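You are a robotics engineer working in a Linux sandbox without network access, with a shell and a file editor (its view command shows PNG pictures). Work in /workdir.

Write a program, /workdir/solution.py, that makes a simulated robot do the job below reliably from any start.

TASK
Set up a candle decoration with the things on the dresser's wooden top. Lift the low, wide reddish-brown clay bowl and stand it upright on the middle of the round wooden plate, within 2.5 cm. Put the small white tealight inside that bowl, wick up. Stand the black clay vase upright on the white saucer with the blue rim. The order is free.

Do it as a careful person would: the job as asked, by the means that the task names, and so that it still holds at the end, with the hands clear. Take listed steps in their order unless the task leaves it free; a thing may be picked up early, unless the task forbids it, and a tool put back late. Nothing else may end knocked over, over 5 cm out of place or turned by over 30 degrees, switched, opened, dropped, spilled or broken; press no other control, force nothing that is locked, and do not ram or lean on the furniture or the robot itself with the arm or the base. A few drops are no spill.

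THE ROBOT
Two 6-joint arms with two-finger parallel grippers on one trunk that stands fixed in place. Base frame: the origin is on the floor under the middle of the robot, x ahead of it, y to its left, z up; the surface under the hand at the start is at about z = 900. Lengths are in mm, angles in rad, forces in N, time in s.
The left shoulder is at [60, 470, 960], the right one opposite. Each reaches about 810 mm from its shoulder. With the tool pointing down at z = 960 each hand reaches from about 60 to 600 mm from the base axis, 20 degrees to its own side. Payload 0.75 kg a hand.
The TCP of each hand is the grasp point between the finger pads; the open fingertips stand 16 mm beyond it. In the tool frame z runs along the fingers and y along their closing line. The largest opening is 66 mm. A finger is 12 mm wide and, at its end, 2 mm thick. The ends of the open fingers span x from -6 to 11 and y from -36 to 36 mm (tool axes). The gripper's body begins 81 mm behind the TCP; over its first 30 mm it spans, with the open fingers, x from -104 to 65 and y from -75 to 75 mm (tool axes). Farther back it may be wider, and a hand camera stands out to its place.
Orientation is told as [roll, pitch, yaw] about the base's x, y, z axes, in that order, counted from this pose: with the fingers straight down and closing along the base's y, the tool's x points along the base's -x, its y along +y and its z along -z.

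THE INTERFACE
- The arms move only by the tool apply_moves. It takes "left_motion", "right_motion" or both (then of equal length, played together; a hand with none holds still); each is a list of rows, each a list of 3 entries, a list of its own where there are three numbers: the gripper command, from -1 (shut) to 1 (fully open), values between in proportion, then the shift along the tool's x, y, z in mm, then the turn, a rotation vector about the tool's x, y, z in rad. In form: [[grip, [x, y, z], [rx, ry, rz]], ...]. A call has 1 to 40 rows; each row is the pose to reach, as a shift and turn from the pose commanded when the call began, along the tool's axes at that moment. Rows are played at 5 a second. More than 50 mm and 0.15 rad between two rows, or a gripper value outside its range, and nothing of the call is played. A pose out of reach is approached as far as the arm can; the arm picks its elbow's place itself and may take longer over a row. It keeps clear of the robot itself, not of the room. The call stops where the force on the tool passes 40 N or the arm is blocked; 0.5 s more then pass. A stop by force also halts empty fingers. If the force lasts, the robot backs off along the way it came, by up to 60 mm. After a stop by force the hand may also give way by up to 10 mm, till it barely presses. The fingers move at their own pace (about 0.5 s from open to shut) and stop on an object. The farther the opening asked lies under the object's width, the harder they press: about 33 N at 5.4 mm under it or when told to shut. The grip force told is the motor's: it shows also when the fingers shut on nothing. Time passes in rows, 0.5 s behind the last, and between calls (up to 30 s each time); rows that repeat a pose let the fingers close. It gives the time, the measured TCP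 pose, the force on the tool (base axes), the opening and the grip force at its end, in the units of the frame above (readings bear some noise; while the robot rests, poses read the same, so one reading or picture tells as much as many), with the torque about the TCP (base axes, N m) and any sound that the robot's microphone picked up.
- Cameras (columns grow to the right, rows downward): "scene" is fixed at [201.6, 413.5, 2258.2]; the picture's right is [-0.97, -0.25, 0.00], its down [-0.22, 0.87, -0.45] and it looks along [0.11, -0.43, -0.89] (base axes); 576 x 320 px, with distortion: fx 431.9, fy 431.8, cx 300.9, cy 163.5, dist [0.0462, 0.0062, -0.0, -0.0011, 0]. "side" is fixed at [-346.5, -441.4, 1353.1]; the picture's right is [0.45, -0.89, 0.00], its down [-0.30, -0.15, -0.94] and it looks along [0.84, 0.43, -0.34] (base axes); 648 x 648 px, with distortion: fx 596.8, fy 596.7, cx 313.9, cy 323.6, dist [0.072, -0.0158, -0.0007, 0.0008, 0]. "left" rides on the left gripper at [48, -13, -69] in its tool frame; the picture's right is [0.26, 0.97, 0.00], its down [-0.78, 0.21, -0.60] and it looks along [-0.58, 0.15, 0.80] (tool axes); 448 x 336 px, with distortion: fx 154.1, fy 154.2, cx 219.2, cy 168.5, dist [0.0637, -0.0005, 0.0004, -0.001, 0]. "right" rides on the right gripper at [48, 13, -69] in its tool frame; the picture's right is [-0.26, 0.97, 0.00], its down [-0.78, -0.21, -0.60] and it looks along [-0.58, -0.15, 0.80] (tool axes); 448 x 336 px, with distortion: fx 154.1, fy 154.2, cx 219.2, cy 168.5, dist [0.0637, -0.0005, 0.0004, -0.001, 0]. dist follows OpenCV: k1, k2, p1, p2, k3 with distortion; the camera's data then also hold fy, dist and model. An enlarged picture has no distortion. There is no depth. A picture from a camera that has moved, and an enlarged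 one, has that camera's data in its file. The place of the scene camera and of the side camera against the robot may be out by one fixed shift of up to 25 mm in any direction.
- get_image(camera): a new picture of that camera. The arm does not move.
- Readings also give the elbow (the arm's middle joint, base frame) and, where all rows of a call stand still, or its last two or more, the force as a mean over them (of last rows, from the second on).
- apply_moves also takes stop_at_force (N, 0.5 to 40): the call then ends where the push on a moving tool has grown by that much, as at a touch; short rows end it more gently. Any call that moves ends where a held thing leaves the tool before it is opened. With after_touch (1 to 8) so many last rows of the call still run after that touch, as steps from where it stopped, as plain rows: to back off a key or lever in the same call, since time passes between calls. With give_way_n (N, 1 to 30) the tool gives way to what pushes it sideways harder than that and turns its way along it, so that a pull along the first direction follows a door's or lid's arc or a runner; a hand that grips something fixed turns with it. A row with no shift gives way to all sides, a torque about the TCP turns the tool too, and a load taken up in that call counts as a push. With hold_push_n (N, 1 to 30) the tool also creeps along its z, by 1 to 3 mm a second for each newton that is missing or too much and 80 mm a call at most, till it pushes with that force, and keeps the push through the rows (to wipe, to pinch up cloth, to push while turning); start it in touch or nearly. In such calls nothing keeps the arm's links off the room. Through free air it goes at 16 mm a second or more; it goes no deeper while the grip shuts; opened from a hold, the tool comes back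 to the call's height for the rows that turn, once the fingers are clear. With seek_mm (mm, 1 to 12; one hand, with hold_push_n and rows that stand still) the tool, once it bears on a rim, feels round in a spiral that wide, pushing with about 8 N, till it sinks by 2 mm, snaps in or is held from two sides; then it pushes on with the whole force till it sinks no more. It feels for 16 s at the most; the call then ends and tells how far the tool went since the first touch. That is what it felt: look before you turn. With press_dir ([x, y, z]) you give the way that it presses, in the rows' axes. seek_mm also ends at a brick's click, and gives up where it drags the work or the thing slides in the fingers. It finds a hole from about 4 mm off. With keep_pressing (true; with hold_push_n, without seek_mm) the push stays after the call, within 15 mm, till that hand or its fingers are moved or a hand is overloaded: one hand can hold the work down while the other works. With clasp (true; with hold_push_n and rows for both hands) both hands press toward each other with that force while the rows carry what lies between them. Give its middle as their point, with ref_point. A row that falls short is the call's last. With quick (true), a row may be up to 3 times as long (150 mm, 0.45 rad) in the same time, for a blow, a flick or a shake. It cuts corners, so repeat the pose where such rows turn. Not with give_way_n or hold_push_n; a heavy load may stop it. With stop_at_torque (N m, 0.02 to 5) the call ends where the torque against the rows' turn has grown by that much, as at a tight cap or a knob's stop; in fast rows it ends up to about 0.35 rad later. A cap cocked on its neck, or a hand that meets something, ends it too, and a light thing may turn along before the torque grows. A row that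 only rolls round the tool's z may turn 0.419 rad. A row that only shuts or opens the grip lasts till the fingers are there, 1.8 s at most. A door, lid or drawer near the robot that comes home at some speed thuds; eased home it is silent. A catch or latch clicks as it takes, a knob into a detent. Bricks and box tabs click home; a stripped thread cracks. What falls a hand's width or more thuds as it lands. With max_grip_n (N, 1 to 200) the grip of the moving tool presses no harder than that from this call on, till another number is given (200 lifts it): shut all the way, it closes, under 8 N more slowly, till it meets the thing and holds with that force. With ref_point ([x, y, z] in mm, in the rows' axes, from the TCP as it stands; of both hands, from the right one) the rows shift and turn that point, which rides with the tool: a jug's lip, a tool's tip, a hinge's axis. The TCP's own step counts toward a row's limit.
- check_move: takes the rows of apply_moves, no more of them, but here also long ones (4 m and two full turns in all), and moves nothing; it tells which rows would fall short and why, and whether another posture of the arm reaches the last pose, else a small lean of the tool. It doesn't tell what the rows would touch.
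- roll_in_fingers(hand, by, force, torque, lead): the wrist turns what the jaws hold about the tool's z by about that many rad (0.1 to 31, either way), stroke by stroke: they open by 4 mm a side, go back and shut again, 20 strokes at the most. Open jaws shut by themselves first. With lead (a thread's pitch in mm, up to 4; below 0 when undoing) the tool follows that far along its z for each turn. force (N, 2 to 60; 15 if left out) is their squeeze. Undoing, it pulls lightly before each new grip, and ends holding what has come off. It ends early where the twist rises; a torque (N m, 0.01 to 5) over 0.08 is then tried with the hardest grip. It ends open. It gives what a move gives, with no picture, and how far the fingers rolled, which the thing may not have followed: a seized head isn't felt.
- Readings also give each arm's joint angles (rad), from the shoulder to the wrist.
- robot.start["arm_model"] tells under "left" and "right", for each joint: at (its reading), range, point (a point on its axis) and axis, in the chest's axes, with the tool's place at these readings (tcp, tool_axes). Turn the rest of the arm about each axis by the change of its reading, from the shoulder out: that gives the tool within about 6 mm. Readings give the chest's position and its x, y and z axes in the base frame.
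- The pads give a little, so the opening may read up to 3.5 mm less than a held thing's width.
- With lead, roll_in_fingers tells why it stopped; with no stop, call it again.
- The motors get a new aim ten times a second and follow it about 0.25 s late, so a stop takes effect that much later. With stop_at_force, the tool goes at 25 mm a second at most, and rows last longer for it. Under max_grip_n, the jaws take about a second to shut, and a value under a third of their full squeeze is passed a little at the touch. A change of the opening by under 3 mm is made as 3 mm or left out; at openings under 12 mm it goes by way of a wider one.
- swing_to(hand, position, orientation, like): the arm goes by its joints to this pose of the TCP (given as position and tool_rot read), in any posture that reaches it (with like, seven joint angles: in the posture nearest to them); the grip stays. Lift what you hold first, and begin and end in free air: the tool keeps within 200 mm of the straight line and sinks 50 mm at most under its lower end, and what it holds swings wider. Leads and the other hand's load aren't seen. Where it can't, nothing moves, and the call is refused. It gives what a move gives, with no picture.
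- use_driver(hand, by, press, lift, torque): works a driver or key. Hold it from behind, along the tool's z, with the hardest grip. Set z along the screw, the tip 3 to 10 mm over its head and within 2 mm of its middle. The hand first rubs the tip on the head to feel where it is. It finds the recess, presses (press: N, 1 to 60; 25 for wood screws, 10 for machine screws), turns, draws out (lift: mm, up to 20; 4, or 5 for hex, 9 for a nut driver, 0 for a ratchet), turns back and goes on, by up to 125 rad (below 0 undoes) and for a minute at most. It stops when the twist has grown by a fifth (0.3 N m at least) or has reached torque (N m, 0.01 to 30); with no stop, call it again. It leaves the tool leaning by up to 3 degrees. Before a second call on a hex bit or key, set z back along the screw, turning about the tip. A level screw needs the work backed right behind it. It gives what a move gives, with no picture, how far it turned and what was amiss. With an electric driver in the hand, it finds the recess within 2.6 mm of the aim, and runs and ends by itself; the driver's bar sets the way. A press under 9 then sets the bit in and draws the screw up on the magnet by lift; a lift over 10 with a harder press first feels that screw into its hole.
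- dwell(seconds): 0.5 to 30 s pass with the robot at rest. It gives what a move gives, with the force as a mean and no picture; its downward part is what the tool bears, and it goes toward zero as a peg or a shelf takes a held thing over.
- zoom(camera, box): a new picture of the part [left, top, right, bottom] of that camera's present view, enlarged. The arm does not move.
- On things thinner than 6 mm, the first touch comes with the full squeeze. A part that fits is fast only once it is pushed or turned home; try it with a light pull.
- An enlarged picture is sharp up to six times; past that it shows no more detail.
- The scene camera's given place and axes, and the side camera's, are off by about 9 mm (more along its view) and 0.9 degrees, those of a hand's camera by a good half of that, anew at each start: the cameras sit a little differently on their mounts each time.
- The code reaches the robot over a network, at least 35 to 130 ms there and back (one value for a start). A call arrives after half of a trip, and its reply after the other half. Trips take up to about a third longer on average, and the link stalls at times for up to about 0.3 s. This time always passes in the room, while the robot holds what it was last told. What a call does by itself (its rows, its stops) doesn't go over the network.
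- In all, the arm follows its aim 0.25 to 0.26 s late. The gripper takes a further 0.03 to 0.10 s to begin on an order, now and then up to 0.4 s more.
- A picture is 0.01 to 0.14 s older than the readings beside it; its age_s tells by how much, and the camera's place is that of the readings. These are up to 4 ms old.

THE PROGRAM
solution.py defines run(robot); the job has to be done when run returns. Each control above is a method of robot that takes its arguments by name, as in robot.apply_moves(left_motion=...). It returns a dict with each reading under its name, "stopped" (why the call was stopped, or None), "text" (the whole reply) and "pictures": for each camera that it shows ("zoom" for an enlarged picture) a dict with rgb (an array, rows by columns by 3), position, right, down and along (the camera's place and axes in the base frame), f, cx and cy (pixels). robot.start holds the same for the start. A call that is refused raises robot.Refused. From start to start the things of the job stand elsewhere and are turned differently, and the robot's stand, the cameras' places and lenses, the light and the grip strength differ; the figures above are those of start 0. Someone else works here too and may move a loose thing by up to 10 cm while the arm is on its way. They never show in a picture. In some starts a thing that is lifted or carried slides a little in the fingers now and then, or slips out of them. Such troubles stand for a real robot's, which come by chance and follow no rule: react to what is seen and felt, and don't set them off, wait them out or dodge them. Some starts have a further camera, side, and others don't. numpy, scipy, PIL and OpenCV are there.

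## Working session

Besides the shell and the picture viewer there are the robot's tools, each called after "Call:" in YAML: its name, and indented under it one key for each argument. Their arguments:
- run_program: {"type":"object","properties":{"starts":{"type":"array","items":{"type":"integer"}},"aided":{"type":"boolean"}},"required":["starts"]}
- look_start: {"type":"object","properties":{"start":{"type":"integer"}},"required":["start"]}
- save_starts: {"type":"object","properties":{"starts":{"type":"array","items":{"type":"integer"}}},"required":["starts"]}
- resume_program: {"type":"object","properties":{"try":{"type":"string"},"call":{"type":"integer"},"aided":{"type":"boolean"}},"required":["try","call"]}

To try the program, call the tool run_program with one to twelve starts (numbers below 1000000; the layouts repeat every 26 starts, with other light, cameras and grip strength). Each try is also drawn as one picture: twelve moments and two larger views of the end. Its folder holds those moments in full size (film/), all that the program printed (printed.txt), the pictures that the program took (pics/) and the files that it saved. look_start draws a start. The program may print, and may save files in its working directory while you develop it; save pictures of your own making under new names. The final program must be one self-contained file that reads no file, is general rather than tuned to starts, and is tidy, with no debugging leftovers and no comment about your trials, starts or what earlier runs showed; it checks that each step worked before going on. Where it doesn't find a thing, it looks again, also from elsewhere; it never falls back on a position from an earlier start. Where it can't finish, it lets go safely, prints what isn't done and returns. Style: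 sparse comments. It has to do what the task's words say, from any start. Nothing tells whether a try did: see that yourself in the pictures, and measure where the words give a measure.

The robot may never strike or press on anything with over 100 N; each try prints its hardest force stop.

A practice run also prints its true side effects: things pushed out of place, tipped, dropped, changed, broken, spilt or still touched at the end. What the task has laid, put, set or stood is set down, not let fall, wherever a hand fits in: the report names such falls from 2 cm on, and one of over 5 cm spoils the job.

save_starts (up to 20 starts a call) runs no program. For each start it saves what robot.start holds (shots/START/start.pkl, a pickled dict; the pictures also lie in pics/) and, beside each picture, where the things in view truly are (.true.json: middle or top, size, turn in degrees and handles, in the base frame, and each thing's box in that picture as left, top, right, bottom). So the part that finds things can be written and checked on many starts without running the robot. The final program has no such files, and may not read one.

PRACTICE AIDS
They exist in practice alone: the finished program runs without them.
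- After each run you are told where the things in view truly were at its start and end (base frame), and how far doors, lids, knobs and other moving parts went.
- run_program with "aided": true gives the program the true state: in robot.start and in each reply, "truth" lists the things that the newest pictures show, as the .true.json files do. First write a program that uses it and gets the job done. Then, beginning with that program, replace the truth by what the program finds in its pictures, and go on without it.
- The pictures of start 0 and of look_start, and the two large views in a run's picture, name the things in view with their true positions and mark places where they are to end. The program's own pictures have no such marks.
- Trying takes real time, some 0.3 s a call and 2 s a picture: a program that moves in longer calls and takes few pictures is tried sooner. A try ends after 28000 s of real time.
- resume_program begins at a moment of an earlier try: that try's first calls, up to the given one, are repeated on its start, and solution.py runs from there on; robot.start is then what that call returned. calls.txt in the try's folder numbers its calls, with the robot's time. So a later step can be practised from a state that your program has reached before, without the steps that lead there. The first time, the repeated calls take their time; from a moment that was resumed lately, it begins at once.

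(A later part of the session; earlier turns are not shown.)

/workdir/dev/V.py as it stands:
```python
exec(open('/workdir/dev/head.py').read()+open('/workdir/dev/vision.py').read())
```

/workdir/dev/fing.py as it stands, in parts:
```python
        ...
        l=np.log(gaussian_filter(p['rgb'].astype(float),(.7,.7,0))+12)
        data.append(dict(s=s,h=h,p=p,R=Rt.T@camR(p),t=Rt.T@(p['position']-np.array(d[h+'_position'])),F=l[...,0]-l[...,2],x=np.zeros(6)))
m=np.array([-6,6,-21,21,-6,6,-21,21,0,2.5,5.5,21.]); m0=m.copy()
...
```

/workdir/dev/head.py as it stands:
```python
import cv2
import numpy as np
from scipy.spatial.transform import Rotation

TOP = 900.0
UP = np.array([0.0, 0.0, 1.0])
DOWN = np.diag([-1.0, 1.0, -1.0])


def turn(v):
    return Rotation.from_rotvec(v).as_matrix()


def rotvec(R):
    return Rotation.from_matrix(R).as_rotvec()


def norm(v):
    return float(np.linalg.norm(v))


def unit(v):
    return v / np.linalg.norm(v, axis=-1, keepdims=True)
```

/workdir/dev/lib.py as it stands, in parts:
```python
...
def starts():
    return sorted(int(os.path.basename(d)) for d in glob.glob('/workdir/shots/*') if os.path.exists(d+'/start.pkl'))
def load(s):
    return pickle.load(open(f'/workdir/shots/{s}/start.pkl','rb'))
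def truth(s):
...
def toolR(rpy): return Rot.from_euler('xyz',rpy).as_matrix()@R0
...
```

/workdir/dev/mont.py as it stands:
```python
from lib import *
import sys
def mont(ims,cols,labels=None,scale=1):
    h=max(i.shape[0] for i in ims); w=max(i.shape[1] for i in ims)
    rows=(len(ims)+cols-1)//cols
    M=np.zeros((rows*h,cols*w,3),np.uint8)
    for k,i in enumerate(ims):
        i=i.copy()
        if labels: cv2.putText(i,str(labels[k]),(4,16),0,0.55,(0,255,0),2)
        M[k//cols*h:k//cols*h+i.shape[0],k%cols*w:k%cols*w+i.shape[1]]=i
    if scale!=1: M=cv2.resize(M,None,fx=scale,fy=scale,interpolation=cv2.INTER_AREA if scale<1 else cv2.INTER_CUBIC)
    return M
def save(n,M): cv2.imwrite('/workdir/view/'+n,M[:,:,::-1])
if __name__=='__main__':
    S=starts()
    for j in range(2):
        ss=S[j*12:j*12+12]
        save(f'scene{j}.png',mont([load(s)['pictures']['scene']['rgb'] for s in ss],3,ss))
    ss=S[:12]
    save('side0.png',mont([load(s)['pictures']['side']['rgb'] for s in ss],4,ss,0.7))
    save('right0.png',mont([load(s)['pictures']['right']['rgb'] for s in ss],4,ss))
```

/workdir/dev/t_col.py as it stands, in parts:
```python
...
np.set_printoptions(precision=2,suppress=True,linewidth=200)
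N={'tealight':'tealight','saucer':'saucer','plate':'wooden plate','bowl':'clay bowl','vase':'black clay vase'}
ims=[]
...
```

View /workdir/view/a.png

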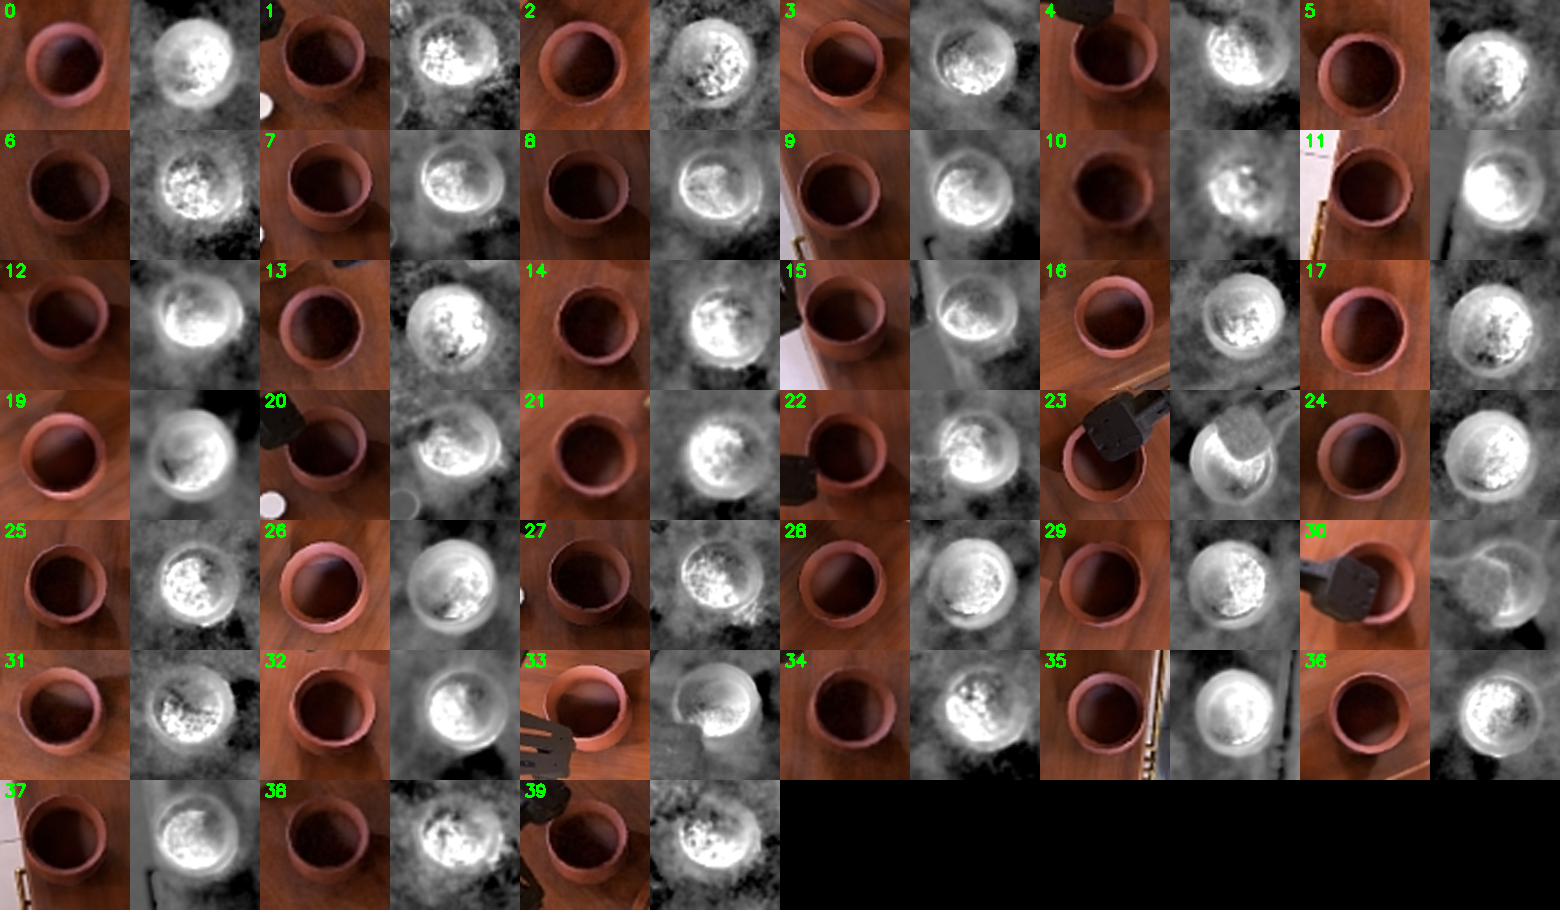

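```bash
cd /workdir/dev; cat > vision.py <<'E'

class Shape:
    """A round thing: its (radius, height) profile, the colour steps at its outline and rings, its body colour.

    A colour step weighs the logarithms of red, green and blue so that inside less outside is 1 or more."""

    def __init__(self, profile, outline, rings, body):
        self.profile = np.array(profile, float)
        self.radius, self.height = self.profile.max(0)
        self.outline, self.rings, self.body = outline, rings, body

    def silhouette(self, eye, count):
        r, z = np.r_[[[0, 0]], self.profile, [[0, self.height]]].T
        lean = np.diff(r) / np.maximum(np.diff(z), 1e-6)
        graze = np.arccos(np.clip((r[:-1] + lean * (eye[2] - z[:-1])) / (norm(eye[:2]) + 1e-6), -1, 1))
        path = np.c_[np.repeat(r, 2)[1:-1], np.repeat(z, 2)[1:-1], np.repeat(graze, 2)]
        d = np.diff(path, axis=0)
        grazed = (path[1:, 2] % np.pi > 0) | (d[:, 2] != 0)
        lengths = (np.hypot(d[:, 0], d[:, 1]) + path[1:, 0] * abs(d[:, 2])) * grazed
        ends = np.cumsum(lengths)
        s = (np.arange(count // 2) + 0.5) * ends[-1] / (count // 2)
        i = np.searchsorted(ends, s)
        u = 1 - (ends[i] - s) / lengths[i]
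        r, z, a = np.tile((path[i] + (u[:, None] + [[[0]], [[1e-3]]]) * d[i]).transpose(2, 0, 1), 2)
        a = np.arctan2(eye[1], eye[0]) + a * np.repeat([1, -1], len(s))
        X, ahead = np.stack([r * np.cos(a), r * np.sin(a), z], -1)
        T, ray = unit(ahead - X), unit(X - eye)
        N = unit(np.cross(ray, T))
        N *= np.sign(np.sum(N * (X - self.height / 2 * UP), 1))[:, None]
        Q = X[:, None] + ray[:, None] * np.arange(-150, 150, 3.0)[:, None]
        wall = np.interp(Q[..., 2], *self.profile.T[::-1], left=0, right=0)
        free = (np.hypot(Q[..., 0], Q[..., 1]) > wall - 0.5).all(1)
        return X[free], T[free], N[free]

    def edges(self, eye, count=100):
        """Edge points as seen from eye, with their tangents, outward directions and colour steps."""
        parts = [(*self.silhouette(eye, count), self.outline)] if self.outline else []
        a = np.linspace(0, 2 * np.pi, count, endpoint=False)
        out = np.c_[np.cos(a), np.sin(a), 0 * a]
        for r, z, step in self.rings:
            X = r * out + z * UP
            at_top = X + (eye - X) * (self.height - z) / max(eye[2] - z, 1)
            free = np.hypot(*at_top.T[:2]) < self.profile[-1, 0] - 2
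            parts.append((X[free], np.cross(UP, out[free]), out[free], step))
        return [np.concatenate([np.broadcast_to(part[k], part[0].shape) for part in parts]) for k in range(4)]


def white(r, g, b):
    return (b > 0.6) & (b - r > 0.4)


def black(r, g, b):
    return (g < 0.55) & (b - r > 0.4) & (b - r < 1.45)


def clay(r, g, b):
    return (r - g > -0.25) & (0.65 * r - 1.65 * g + b > 0.05)


SHAPES = {
    "tealight": Shape([(19, 0), (19, 16)], (-0.4, 0, 1.3), [], white),
    "saucer": Shape([(40, 0), (62, 16)], (-1.2, 0, 1.8), [], white),
    "plate": Shape([(114, 0), (114, 16)], None, [(94.7, 16, (5, 0, 0)), (100.5, 16, (-5, 0, 0))], None),
    "bowl": Shape([(34, 0), (50.5, 20.7), (53, 28.3), (51.9, 38.2), (46.5, 50.3), (52.2, 66.5)], (5, -13, 8),
                  [(41, 51, (-1, -1.5, 0)), (49.5, 66.5, (-2, -3, 0))], clay),
    "vase": Shape([(27, 0), (45.5, 78), (25.3, 148), (31, 186)], (-2.5, 0, 2), [], black),
}


class Sighting:
    def __init__(self, place, axes, shown, fitting):
        self.place, self.axes, self.shown, self.fitting = place, axes, shown, fitting
        self.score = fitting * shown / (0.6 * shown + 0.4)


class View:
    """One picture with its camera. Its colours are logarithms, counted from those of the wood."""

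    def __init__(self, picture):
        self.eye = np.array(picture["position"], float)
        self.axes = np.array([picture[k] for k in ("right", "down", "along")], float).T
        self.f = np.array([picture["f"], picture.get("fy", picture["f"])])
        self.centre = np.array([picture["cx"], picture["cy"]])
        self.dist = picture.get("dist", [0] * 5)
        logs = np.log(cv2.GaussianBlur(np.float32(picture["rgb"]), (0, 0), 0.7) + 10)
        wood = (logs[..., 0] - logs[..., 1] > 0.3) & (logs[..., 1] - logs[..., 2] > 0.15)
        self.logs = logs - np.median(logs[wood] if wood.any() else logs[0], 0)

    def project(self, X):
        c = (X - self.eye) @ self.axes
        depth = np.maximum(c[..., 2], 0.2 * np.hypot(c[..., 0], c[..., 1]) + 1e-6)
        x, y = c[..., 0] / depth, c[..., 1] / depth
        k1, k2, p1, p2, _ = self.dist
        r2 = np.minimum(x * x + y * y, 3.5)
        gain = 1 + r2 * (k1 + k2 * r2) + 2 * (p1 * y + p2 * x)
        return np.stack([x * gain + p2 * r2, y * gain + p1 * r2], -1) * self.f + self.centre

    def hide(self, X):
        cv2.fillConvexPoly(self.logs, cv2.convexHull(np.int32(np.round(self.project(X)))), (np.nan,) * 3)

    def sample(self, X):
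        return cv2.remap(self.logs, np.float32(self.project(X)), None, cv2.INTER_LINEAR, borderValue=(np.nan,) * 3)

    def pixel(self, p):
        return norm(p - self.eye) / self.f[0]

    def search(self, shape, low, high, heights):
        """The likeliest few places for the foot of shape within a rectangle."""
        x, y = np.meshgrid(*[np.arange(a, b, 3.5) for a, b in zip(low, high)])
        places = np.concatenate([np.c_[x.ravel(), y.ravel(), np.full(x.size, z)] for z in heights])
        eyes = self.eye - places
        away, bearing = np.hypot(*eyes.T[:2]), np.arctan2(eyes[:, 1], eyes[:, 0])
        group = np.round(np.arctan2(eyes[:, 2], away) / 0.06)
        scores = np.zeros(len(places))
        for g in np.unique(group):
            k = np.flatnonzero(group == g)
            X, _, N, W = shape.edges(np.array([away[k].mean(), 0, eyes[k, 2].mean()]), 28)
            reach = max(2.8, self.pixel(places[k[0]]))
            for part in np.array_split(k, len(k) // 2000 + 1):
                spin = turn(np.outer(-bearing[part], UP))
                inside, outside = (self.sample(places[part, None] + (X + s * N) @ spin) for s in (-reach, reach))
                gain = np.clip(np.einsum("ijk,jk->ij", inside - outside, W), -1, 1)
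                scores[part] = np.nansum(gain, 1) / (0.6 * np.isfinite(gain).sum(1) + 0.4 * len(X))
        best = []
        for _ in range(4):
            best.append(places[scores.argmax()])
            scores[np.hypot(*(places - best[-1]).T[:2]) < 25] = -1
        return best

    def align(self, edges, place, axes, slack, reach=6.0):
        """Shifts and turns a model, each way by about its slack at most, till its edges lie on the picture's."""
        pixel, change, prior = self.pixel(place), np.zeros(6), np.diag(4 / np.square(slack))
        pace = 0.3 * max(pixel, 0.8)
        kernel = np.clip(np.arange(6, -7, -1) / 3, -1, 1) / 5
        for width in reach * np.array([1, 0.7, 0.5, 0.35, 0.25, 0.25]) + pixel:
            p, R = place + change[:3], turn(change[3:]) @ axes
            *model, W = edges((self.eye - p) @ R)
            X, T, N = (A @ R.T for A in model)
            s = pace * np.arange(-6 - width // pace, 7 + width // pace)
            line = np.einsum("ijk,ik->ij", self.sample((p + X)[:, None] + s[:, None] * N[:, None]), W)
            step = np.lib.stride_tricks.sliding_window_view(line, len(kernel), 1) @ kernel
            shown = np.isfinite(step).all(1)
            step, s = np.nan_to_num(step), s[6:-6]
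            strength = step.max(1) * shown
            peak = np.maximum(step - 0.7 * strength[:, None], 0) * (abs(s - s[step.argmax(1), None]) < 6 * pace)
            offset = peak @ s / (peak.sum(1) + 1e-9)
            trust = np.clip((strength - 0.3) / 0.4, 0, 1)
            m = unit(np.cross(p + X + offset[:, None] * N - self.eye, T))
            J, miss = np.c_[m, np.cross(X, m)], offset * np.sum(m * N, 1)
            sigma, move = max(width / 4, 0.5), np.zeros(6)
            for _ in range(5):
                w = trust / (sigma ** 2 + (miss - J @ move) ** 2 / 2)
                move = np.linalg.solve(J.T @ (w[:, None] * J) + prior, J.T @ (w * miss) - prior @ change)
            change += move
        fits = trust * (abs(miss - J @ move) < 1.2 + 0.4 * pixel)
        self.debug = p + X, fits, shown
        return Sighting(place + change[:3], turn(change[3:]) @ axes, shown.mean(), fits.sum() / max(shown.sum(), 1))

    def fit(self, shape, place, axes=np.eye(3), rise=12.0, lean=0.03):
        seen = self.align(shape.edges, place, axes, [30, 30, rise, lean, lean, 1e-4])
        if shape.body:
            middle = shape.height / 2 * UP
            X = shape.silhouette((self.eye - seen.place) @ seen.axes, 60)[0] - middle
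            colours = self.sample(seen.place + (middle + np.multiply.outer([0.3, 0.55, 0.8], X)) @ seen.axes.T)
            seen.score *= shape.body(*colours.T).sum() / max(np.isfinite(colours[..., 0]).sum(), 1)
        seen.debug = self.debug
        return seen

    def find(self, shape, low, high, heights, **slack):
        return max((self.fit(shape, p, **slack) for p in self.search(shape, low, high, heights)), key=lambda s: s.score)
E
cat > t_scene.py <<'E'
from mont import *
from V import *
import time
np.set_printoptions(precision=2,suppress=True,linewidth=200)
N={'tealight':'tealight','saucer':'saucer','plate':'wooden plate','bowl':'clay bowl','vase':'black clay vase'}
for s in starts():
    d=load(s); T=truth(s); v=View(d['pictures']['scene']); out='%2d'%s; t0=time.time()
    for n,sh in SHAPES.items():
        res=[v.fit(sh,c,rise=2,lean=.001) for c in v.search(sh,(270,-680),(720,340),[TOP])]
        t=np.array(T[N[n]]['centre'][:2]) if N[n] in T else np.zeros(2)
        res.sort(key=lambda r:-r.score); b=res[0]; o=max([r.score for r in res if norm(r.place-b.place)>60]+[0])
        out+=' | %s %3d %.2f/%.2f'%(n[0],norm(b.place[:2]-t),b.score,o)
    print(out,'%.1f'%(time.time()-t0))
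E
python t_scene.py
```

```text
 0 | t  29 1.00/0.07 | s  21 0.61/0.46 | p  25 0.43/0.18 | b  27 0.67/0.07 | v  28 0.69/0.35 1.4
 1 | t  41 1.00/0.42 | s  33 0.61/0.06 | p  38 0.99/0.20 | b  41 0.57/0.09 | v  34 1.00/0.27 1.3
 2 | t  23 1.00/0.48 | s  21 0.82/0.28 | p  24 0.59/0.22 | b  22 0.50/0.02 | v  23 0.76/0.35 1.2
 3 | t  13 1.00/0.33 | s  11 0.63/0.09 | p  12 0.60/0.22 | b  12 0.54/0.02 | v  11 1.00/0.24 1.2
 4 | t  37 1.00/0.40 | s  31 0.47/0.15 | p  34 0.71/0.16 | b  43 0.64/0.09 | v  28 0.68/0.22 1.2
 5 | t   6 1.00/0.50 | s   6 0.17/0.08 | p   8 0.38/0.21 | b  12 0.59/0.25 | v   1 0.82/0.27 1.2
 6 | t  24 1.00/0.31 | s  27 0.63/0.29 | p  28 0.73/0.23 | b  26 0.62/0.05 | v  29 0.97/0.17 1.3
 7 | t  45 0.93/0.30 | s  34 0.73/0.02 | p  37 0.77/0.22 | b  45 0.61/0.05 | v  31 0.55/0.00 1.3
 8 | t  32 0.75/0.23 | s  33 1.00/0.26 | p  30 0.65/0.24 | b  29 0.61/0.07 | v  32 0.99/0.32 1.4
 9 | t   4 1.00/0.51 | s   6 0.47/0.26 | p   7 0.58/0.21 | b   8 0.67/0.02 | v   7 1.00/0.38 1.3
10 | t  20 0.61/0.34 | s  22 0.74/0.19 | p  19 0.26/0.22 | b  23 0.52/0.22 | v  21 0.59/0.28 1.3
11 | t  19 1.00/0.44 | s  22 0.54/0.26 | p  22 0.41/0.20 | b  17 0.58/0.04 | v  21 0.79/0.38 1.3
12 | t  15 1.00/0.43 | s  17 0.51/0.13 | p  15 0.47/0.25 | b  13 0.62/0.03 | v  17 1.00/0.37 1.2
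13 | t  21 0.82/0.44 | s  24 0.17/0.02 | p  24 0.59/0.21 | b  24 0.56/0.06 | v  24 0.83/0.33 1.3
14 | t  31 0.98/0.17 | s  34 0.44/0.04 | p  31 0.40/0.27 | b  26 0.53/0.19 | v  35 0.65/0.28 1.3
15 | t 410 0.55/0.53 | s  35 0.93/0.06 | p  37 0.94/0.20 | b  42 0.65/0.10 | v  34 0.79/0.01 1.3
16 | t  29 1.00/0.46 | s  36 1.00/0.40 | p  30 0.31/0.20 | b  23 0.53/0.04 | v  39 0.58/0.30 1.2
17 | t   4 0.97/0.62 | s   6 0.58/0.09 | p   8 0.54/0.26 | b   6 0.46/0.02 | v  13 0.87/0.04 1.3
19 | t  34 1.00/0.71 | s  31 0.65/0.32 | p  35 0.73/0.20 | b  31 0.56/0.05 | v  41 0.60/0.47 1.3
20 | t  42 1.00/0.46 | s  39 0.21/0.11 | p  40 0.65/0.32 | b  44 0.55/0.06 | v  37 0.65/0.29 1.3
21 | t  22 1.00/0.34 | s  22 0.63/0.00 | p  20 0.44/0.15 | b  18 0.43/0.15 | v  21 0.41/0.27 1.3
22 | t  10 1.00/0.50 | s  12 0.86/0.02 | p  13 0.45/0.29 | b  12 0.47/0.19 | v  14 0.38/0.33 1.3
23 | t   3 1.00/0.44 | s   3 0.49/0.01 | p   5 0.51/0.20 | b 414 0.21/0.16 | v   6 0.74/0.36 1.3
24 | t  38 1.00/0.21 | s  34 0.60/0.16 | p  40 0.81/0.14 | b  38 0.54/0.02 | v  42 0.88/0.28 1.4
25 | t  14 1.00/0.59 | s  18 0.41/0.05 | p  15 0.41/0.20 | b  13 0.36/0.12 | v  21 0.44/0.25 1.3
26 | t  20 1.00/0.39 | s  17 0.88/0.40 | p  16 0.93/0.18 | b  18 0.53/0.04 | v  16 0.71/0.32 1.3
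27 | t  32 0.79/0.44 | s  33 1.00/0.10 | p  33 0.66/0.20 | b  32 0.56/0.09 | v  33 0.52/0.01 1.3
28 | t  33 1.00/0.49 | s  37 0.90/0.31 | p  33 0.86/0.22 | b  32 0.53/0.04 | v  35 0.86/0.02 1.3
29 | t  22 1.00/0.51 | s  19 0.80/0.15 | p  24 0.56/0.21 | b  24 0.57/0.15 | v  21 0.86/0.14 1.2
30 | t  28 1.00/0.51 | s  28 0.30/0.01 | p  26 0.46/0.15 | b  16 0.15/0.02 | v  28 0.68/0.40 1.3
31 | t  24 1.00/0.57 | s  25 0.23/0.10 | p  26 0.79/0.22 | b  27 0.61/0.02 | v  24 0.89/0.30 1.3
32 | t   5 1.00/0.45 | s   4 0.20/0.02 | p   4 0.69/0.23 | b   3 0.72/0.27 | v   5 0.97/0.33 1.4
33 | t  22 1.00/0.43 | s 512 0.28/0.00 | p  20 0.57/0.22 | b  21 0.54/0.07 | v  24 0.92/0.29 1.3
34 | t  24 1.00/0.56 | s  32 0.53/0.13 | p  30 0.43/0.22 | b  23 0.62/0.10 | v  32 0.97/0.34 1.3
35 | t  18 1.00/0.70 | s  14 0.77/0.05 | p  16 0.42/0.17 | b  17 0.58/0.17 | v  17 0.80/0.42 1.3
36 | t  42 1.00/0.39 | s  41 0.84/0.00 | p  41 0.53/0.21 | b  42 0.57/0.05 | v  39 0.48/0.04 1.2
37 | t  24 1.00/0.46 | s  29 0.35/0.26 | p  23 0.71/0.20 | b  19 0.67/0.02 | v  28 0.85/0.34 1.3
38 | t  38 1.00/0.40 | s  37 0.72/0.13 | p  33 0.44/0.23 | b  36 0.57/0.03 | v  33 1.00/0.27 1.3
39 | t  22 0.84/0.29 | s  20 0.75/0.26 | p  18 0.86/0.26 | b  19 0.59/0.05 | v  19 1.00/0.01 1.3
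```

```bash
cd /workdir/dev; cat >> vision.py <<'E'


def finger(sign, gap):
    """Corners of one finger's cross-sections in the tool frame, from the tip backward."""
    sections = [(16, -1.3, 8.3, 0.2, 2.0), (-30, -18.2, 17.7, 4.7, 21.3), (-46, -26, 26, 6, 28)]
    return np.array([[(x, sign * (gap / 2 + y), z) for x, y in ((x0, y0), (x1, y0), (x1, y1), (x0, y1))]
                     for z, x0, x1, y0, y1 in sections])


def finger_edges(eye, gap):
    parts = []
    for sign in (-1, 1):
        tip, root, _ = finger(sign, gap)
        for a, b in [*zip(tip, 0.2 * tip + 0.8 * root), *zip(tip, np.roll(tip, 1, 0))]:
            n = unit(np.cross(a - eye, b - a))
            sides = (np.r_[tip, root] - a) @ n
            if sides.min() > -0.05 or sides.max() < 0.05:
                for u in np.arange(0.7, norm(b - a), 1.8):
                    parts.append((a + u * unit(b - a), unit(b - a), -n * np.sign(sides.sum()), (-2.5, 0, 2)))
    return np.array(parts, float).transpose(1, 0, 2)


def find_fingers(view, pos, rot, gap):
    """Where the picture shows the tool, near the pose that the arm reads."""
    X, _, N, W = finger_edges((view.eye - pos) @ rot, gap)
    shifts = np.mgrid[-14:15:2, -14:15:2, -14:15:2].reshape(3, -1).T
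    inside, outside = (view.sample(pos + (shifts[:, None] + X + s * N) @ rot.T) for s in (-1.2, 1.2))
    scores = np.clip(np.nan_to_num((inside - outside) @ W[0]), -1, 1).mean(1) - 2e-4 * (shifts ** 2).sum(1)
    start = pos + rot @ shifts[scores.argmax()]
    return view.align(lambda eye: finger_edges(eye, gap), start, rot, [8, 8, 8, 1e-3, 1e-3, 1e-3], reach=2.0)
E
cat > hv.py <<'E'
from mont import *
from V import *
np.set_printoptions(precision=2,suppress=True,linewidth=200)
N={'tealight':'tealight','saucer':'saucer','plate':'wooden plate','bowl':'clay bowl','vase':'black clay vase'}
def handview(pic,pos,rot,gap,shift):
    v=View(pic); v.eye=v.eye-rot@shift
    for sg in (-1,1):
        F=finger(sg,gap).reshape(-1,3); c=F.reshape(3,4,3).mean(1).repeat(4,0)
        v.hide(pos+(F+np.sign(F-c)*[1,1,0]+[0,0,1])@rot.T)
    return v
def draw(pic,v,seens,sc=2):
    im=cv2.resize(pic['rgb'],None,fx=sc,fy=sc,interpolation=cv2.INTER_CUBIC)
    m=cv2.resize(np.uint8(np.isnan(v.logs[...,0])),None,fx=sc,fy=sc,interpolation=cv2.INTER_NEAREST)
    cv2.drawContours(im,cv2.findContours(m,cv2.RETR_LIST,cv2.CHAIN_APPROX_NONE)[0],-1,(0,200,255),1)
    for X,f,sh in seens:
        for u,a,b in zip(v.project(X),f,sh):
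            if abs(u).max()<3000: cv2.circle(im,tuple(np.int32((u+.5)*sc)),1,(0,255,0) if a>.5 else (255,255,0) if b else (0,0,255),-1)
    return im
E
cat > t_fing.py <<'E'
from hv import *
for s in starts():
    d=load(s); out='%2d'%s
    for h in ('left','right'):
        v=View(d['pictures'][h]); pos=np.array(d[h+'_position']); rot=toolR(d[h+'_tool_rot'])
        r=find_fingers(v,pos,rot,d[h+'_finger_gap']); out+='  %s %s %.2f'%(h,(r.place-pos)@rot,r.score)
    print(out)
log=pickle.load(open('../runs/005_start4/log.pkl','rb'))
for l in log:
    if l['cam']==l['side']:
        v=View(l['pic']); r=find_fingers(v,l['pos'],l['rot'],l['gap']); print(l['tag'],l['side'],(r.place-l['pos'])@l['rot'],round(r.score,2),(v.eye-l['pos'])@l['rot'])
E
python t_fing.py
```

```text
 0  left [ 1.5  -3.55 -2.38] 0.85  right [-1.82  4.19  1.02] 0.92
 1  left [-6.72 -2.53 11.73] 1.00  right [ 6.21  8.08 -2.65] 0.91
 2  left [-1.1   0.3  -2.87] 0.90  right [-3.98  7.87 -2.14] 0.99
 3  left [ 0.07  2.99 -7.88] 0.51  right [ 8.79  7.71 -8.73] 0.99
 4  left [-6.21 -1.84  1.21] 1.00  right [-5.78 -1.34  3.27] 1.00
 5  left [ 3.45 -3.8  -2.43] 0.83  right [-1.32 -5.13  3.85] 0.89
 6  left [-5.01  1.32  4.03] 0.65  right [1.17 0.28 4.55] 0.81
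 7  left [ 2.46  0.4  -2.89] 0.85  right [-2.46 -0.23  2.3 ] 0.95
 8  left [-2.63  3.6   7.32] 1.00  right [-2.61 -1.87  3.18] 0.96
 9  left [ 7.72 -0.56  0.76] 0.91  right [ 3.53 -5.25 -0.95] 0.89
10  left [0.51 2.49 1.13] 0.80  right [-0.03 -4.98 -3.53] 0.87
11  left [-0.73  1.23 -7.1 ] 0.87  right [ 0.49  6.43 -9.48] 0.79
12  left [-1.85 -0.79  7.96] 0.79  right [-11.87  -0.84  16.98] 0.70
13  left [-3.81  4.22 -0.91] 1.00  right [-8.57 -4.28  4.31] 0.84
14  left [-0.59 -3.51 -4.13] 0.81  right [ 2.17 -2.67 -3.38] 0.81
15  left [ 4.39  1.38 -0.79] 1.00  right [ 2.22  1.26 -5.18] 0.88
16  left [-2.   -1.53 -7.68] 0.84  right [-2.98 -4.17  8.35] 0.86
17  left [ 1.58  1.87 -2.93] 0.81  right [-9.89  0.21  5.01] 1.00
19  left [ 4.2   0.48 -0.8 ] 0.71  right [ 0.7  -0.46  3.37] 0.64
20  left [ 4.67 -2.51  3.62] 0.97  right [-3.64 -2.74  0.97] 0.95
21  left [-2.05 -6.64 -0.4 ] 0.92  right [ 1.78  2.09 -8.3 ] 0.95
22  left [  5.27  -0.48 -10.55] 1.00  right [-3.06 -0.92  1.2 ] 0.92
23  left [-2.01 -2.54 -7.15] 1.00  right [ 6.53  3.42 -0.18] 0.88
24  left [ 2.31  5.58 -1.48] 0.76  right [ 4.51 -1.19  0.45] 0.80
25  left [-3.22  0.89  1.61] 0.85  right [-7.26  5.65  2.78] 0.96
26  left [ 3.66  1.62 -1.78] 0.87  right [ 2.11 -2.08  2.69] 0.85
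27  left [ 0.74 -3.05 -8.64] 1.00  right [-4.02  1.18  5.31] 0.90
28  left [-1.18 -0.3   2.95] 0.91  right [ 2.96 -2.35 -5.04] 0.93
29  left [ 2.6   8.02 -2.44] 0.52  right [ 0.77  0.65 -3.4 ] 1.00
30  left [-2.09 -0.44  7.4 ] 0.93  right [ 3.57 -0.27 -1.88] 1.00
31  left [-0.91  0.71  0.76] 0.81  right [ 0.86 -6.24  6.77] 0.97
32  left [ 4.62 -1.5  -2.85] 1.00  right [-1.91  2.96  1.62] 0.96
33  left [ 1.47 -0.23 -1.02] 0.98  right [11.97  2.28 -3.2 ] 0.96
34  left [-9.63  5.95  6.58] 1.00  right [2.45 5.49 0.44] 0.97
35  left [-4.68  3.92  1.51] 0.86  right [ 3.21  3.07 -6.35] 0.90
36  left [ 1.29 -0.28 -1.95] 0.96  right [ 6.55  1.48 -0.57] 0.76
37  left [-2.54  1.29  0.9 ] 0.91  right [-10.22   4.94   2.81] 0.79
38  left [ 0.74 -1.23 -1.04] 0.77  right [ 3.95  0.79 -2.39] 0.85
39  left [-7.66  2.84  8.77] 1.00  right [-2.53 -3.45  2.12] 0.75
park left [-5.55 -0.86  1.86] 0.99 [ 49.21 -12.93 -68.28]
park right [-5.95 -1.73  3.08] 1.0 [ 48.5   12.86 -69.5 ]
tea120 left [-5.52 -4.41 -4.05] 0.58 [ 46.93 -13.36 -68.48]
tea70 left [-5.83 -4.58 -2.07] 0.53 [ 47.22 -13.39 -68.34]
tea42 left [-6.24 -4.18 -0.67] 0.66 [ 47.16 -13.32 -67.73]
tea24 left [-8.26 -2.88  2.29] 0.75 [ 46.96 -13.53 -68.45]
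teaheld left [ -1.41  -3.83 -11.62] 0.61 [ 46.85 -13.64 -68.46]
over112 left [-2.51 -2.83 -5.73] 0.62 [ 48.34 -13.44 -68.3 ]
over75 left [  2.85  -4.62 -14.44] 0.62 [ 48.56 -13.76 -68.29]
over50 left [  2.71  -4.81 -13.36] 0.52 [ 48.46 -13.57 -68.17]
in left [-3.07 -0.39 -6.06] 0.43 [ 48.66 -13.49 -68.17]
out left [8.83 4.21 2.89] 0.43 [ 48.63 -13.62 -68.23]
b90 left [ 7.58  1.76 -0.09] 0.44 [ 48.78 -11.5  -68.77]
b40 left [9.2  7.15 2.46] 0.36 [ 48.72 -11.64 -69.25]
b0 left [ 9.92  1.74 -6.27] 0.36 [ 48.7  -11.4  -69.18]
bheld left [-2.52 -0.11 -7.07] 0.64 [ 48.98 -11.33 -68.87]
overplate left [-4.54 -0.72 -4.67] 0.68 [ 48.59 -12.23 -69.38]
bdone left [-4.75  0.   -2.49] 0.94 [ 48.79 -11.52 -68.9 ]
v130 right [-8.07 -1.52  5.45] 0.81 [ 47.78  13.24 -70.26]
```

```bash
cd /workdir/dev; cat >> hv.py <<'E'
class Cam:
    def __init__(s,pic,pos,rot,gap):
        v=View(pic); r=find_fingers(v,pos,rot,gap); s.t=(r.place-v.eye)@v.axes; s.R=v.axes.T@r.axes
        s.given=(v.eye-pos)@rot
    def view(s,pic,gap):
        v=View(pic); rot=v.axes@s.R; pos=v.eye-rot@s.given; v.eye=pos-v.axes@s.t; v.pos,v.rot=pos,rot
        for sg in (-1,1):
            F=finger(sg,gap).reshape(-1,3); c=F.reshape(3,4,3).mean(1).repeat(4,0)
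            v.hide(pos+(F+np.sign(F-c)*[1,1,0]+[0,0,1])@rot.T)
        return v
E
cat > t_hand.py <<'E'
from hv import *
import time
log=pickle.load(open('../runs/005_start4/log.pkl','rb'))
C={l['side']:Cam(l['pic'],l['pos'],l['rot'],l['gap']) for l in log[:2]}
ims=[]
for i,names in ((3,'tealight saucer plate'),(4,'tealight saucer plate'),(5,'tealight'),(6,'tealight'),(8,'tealight plate'),(9,'bowl tealight'),(10,'bowl'),(11,'bowl'),(13,'bowl'),(21,'plate saucer'),(22,'plate saucer'),(23,'vase')):
    l=log[i]; v=C[l['side']].view(l['pic'],l['gap']); ss=[]
    for n in names.split():
        t=np.r_[l['truth'][n]['centre'][:2],TOP]; t0=time.time()
        r=v.find(SHAPES[n],t[:2]-130,t[:2]+130,TOP+np.array([-14,0,14]),rise=20,lean=.1)
        print(l['tag'],n,'err',r.place-t,'lean',np.degrees(rotvec(r.axes)),'%.2f %.2f %.2f'%(r.shown,r.fitting,r.score),'rel',(t-v.pos).round(),'pos-read',v.pos-l['pos'],np.degrees(rotvec(v.rot@l['rot'].T)),'%.1f'%(time.time()-t0))
        ss.append(r.debug)
    ims.append(draw(l['pic'],v,ss,1.5))
save('a.png',mont(ims,3))
E
python t_hand.py
```

```text
tea120 tealight err [ 0.87  0.61 -1.19] lean [0.17 2.3  0.  ] 1.00 1.00 1.00 rel [   1.    3. -122.] pos-read [-1.71 -1.88  0.22] [ 0.01  0.24 -0.13] 0.1
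tea120 saucer err [-1.47  2.05 -8.53] lean [-0.2  -1.51  0.  ] 0.64 1.00 0.82 rel [  28. -128. -122.] pos-read [-1.71 -1.88  0.22] [ 0.01  0.24 -0.13] 0.1
tea120 plate err [ 6.24 -6.72 -1.8 ] lean [ 1.08 -1.29  0.  ] 0.38 1.00 0.61 rel [ 250.   -4. -122.] pos-read [-1.71 -1.88  0.22] [ 0.01  0.24 -0.13] 0.1
tea70 tealight err [ 1.53 -3.49 -0.14] lean [ 0.82 -4.44 -0.  ] 1.00 1.00 1.00 rel [ 93.   9. -71.] pos-read [-1.55 -1.69  0.13] [-0.06  0.21 -0.07] 0.1
tea70 saucer err [ -3.9   -1.91 -11.16] lean [-0.33 -1.39 -0.  ] 0.60 1.00 0.79 rel [  28. -129.  -71.] pos-read [-1.55 -1.69  0.13] [-0.06  0.21 -0.07] 0.1
tea70 plate err [-38.65   2.95  15.41] lean [-1.07  0.39  0.  ] 0.28 0.97 0.48 rel [250.  -5. -71.] pos-read [-1.55 -1.69  0.13] [-0.06  0.21 -0.07] 0.1
tea42 tealight err [ 1.16 -4.78 -1.12] lean [ 0.77 -3.49 -0.  ] 1.00 1.00 1.00 rel [ 93.   9. -46.] pos-read [-1.5  -1.78 -0.49] [-0.07  0.21 -0.06] 0.1
tea24 tealight err [ 0.65 -5.91 -1.08] lean [ 0.78 -2.65 -0.  ] 0.83 1.00 0.92 rel [ 94.   8. -24.] pos-read [-1.82 -1.83  0.21] [-0.02  0.25 -0.07] 0.1
teaheld tealight err [ 1.23 -0.94  2.03] lean [ 1.15 -3.   -0.  ] 1.00 1.00 1.00 rel [  95.    8. -125.] pos-read [-1.9  -1.89  0.23] [-0.03  0.16 -0.1 ] 0.1
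teaheld plate err [ 5.59 -5.82 -0.76] lean [ 1.32 -1.47 -0.  ] 0.39 1.00 0.61 rel [ 252.   -6. -125.] pos-read [-1.9  -1.89  0.23] [-0.03  0.16 -0.1 ] 0.1
over112 bowl err [ 4.75  2.5  -2.41] lean [ 2.34 -1.92 -0.  ] 0.69 0.79 0.61 rel [  -1.    1. -113.] pos-read [ 0.31 -1.3   0.06] [-0.21  0.02 -0.15] 0.2
over112 tealight err [-2.04  0.75 -8.71] lean [-2.43 -1.63  0.  ] 0.97 1.00 0.99 rel [   4. -189. -113.] pos-read [ 0.31 -1.3   0.06] [-0.21  0.02 -0.15] 0.1
over75 bowl err [ 4.44  0.93 -1.91] lean [ 2.14 -2.43 -0.  ] 0.58 0.86 0.62 rel [ -0.   0. -75.] pos-read [-0.   -1.33  0.07] [-0.2   0.   -0.05] 0.2
over50 bowl err [ 3.66 -1.18 -1.17] lean [ 0.91 -1.99 -0.  ] 0.50 0.88 0.56 rel [  0.   1. -49.] pos-read [ 0.06 -1.22 -0.12] [-0.12  0.08 -0.15] 0.2
in bowl err [ 3.78 -2.13 -0.78] lean [ 0.84 -2.47 -0.  ] 0.59 0.67 0.42 rel [ -0.   2. -30.] pos-read [ 0.05 -1.1  -0.04] [-0.15 -0.   -0.16] 0.2
overplate plate err [ 3.53  1.23 -5.38] lean [ 2.07 -2.31  0.  ] 0.58 1.00 0.78 rel [  41.  -37. -105.] pos-read [-0.23  1.24  0.68] [ 0.04 -0.18 -0.07] 0.2
overplate saucer err [81.28 95.23 -3.87] lean [ 0.33 -0.42 -0.  ] 0.33 0.10 0.00 rel [-181. -161. -105.] pos-read [-0.23  1.24  0.68] [ 0.04 -0.18 -0.07] 0.1
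bdone plate err [ 4.34  1.66 -5.68] lean [ 2.33 -2.14  0.  ] 0.72 1.00 0.87 rel [  66.  -61. -132.] pos-read [-0.72  1.42 -0.15] [ 0.05 -0.11  0.03] 0.1
bdone saucer err [ 24.73 134.6  -13.22] lean [ 0.03  0.02 -0.  ] 0.26 0.31 0.08 rel [-156. -185. -132.] pos-read [-0.72  1.42 -0.15] [ 0.05 -0.11  0.03] 0.1
v130 vase err [-8.14  3.81 -7.46] lean [0.67 7.73 0.  ] 0.75 1.00 0.58 rel [ 205.   86. -196.] pos-read [-0.67 -0.01  1.02] [-0.1  -0.11 -0.14] 0.1
```

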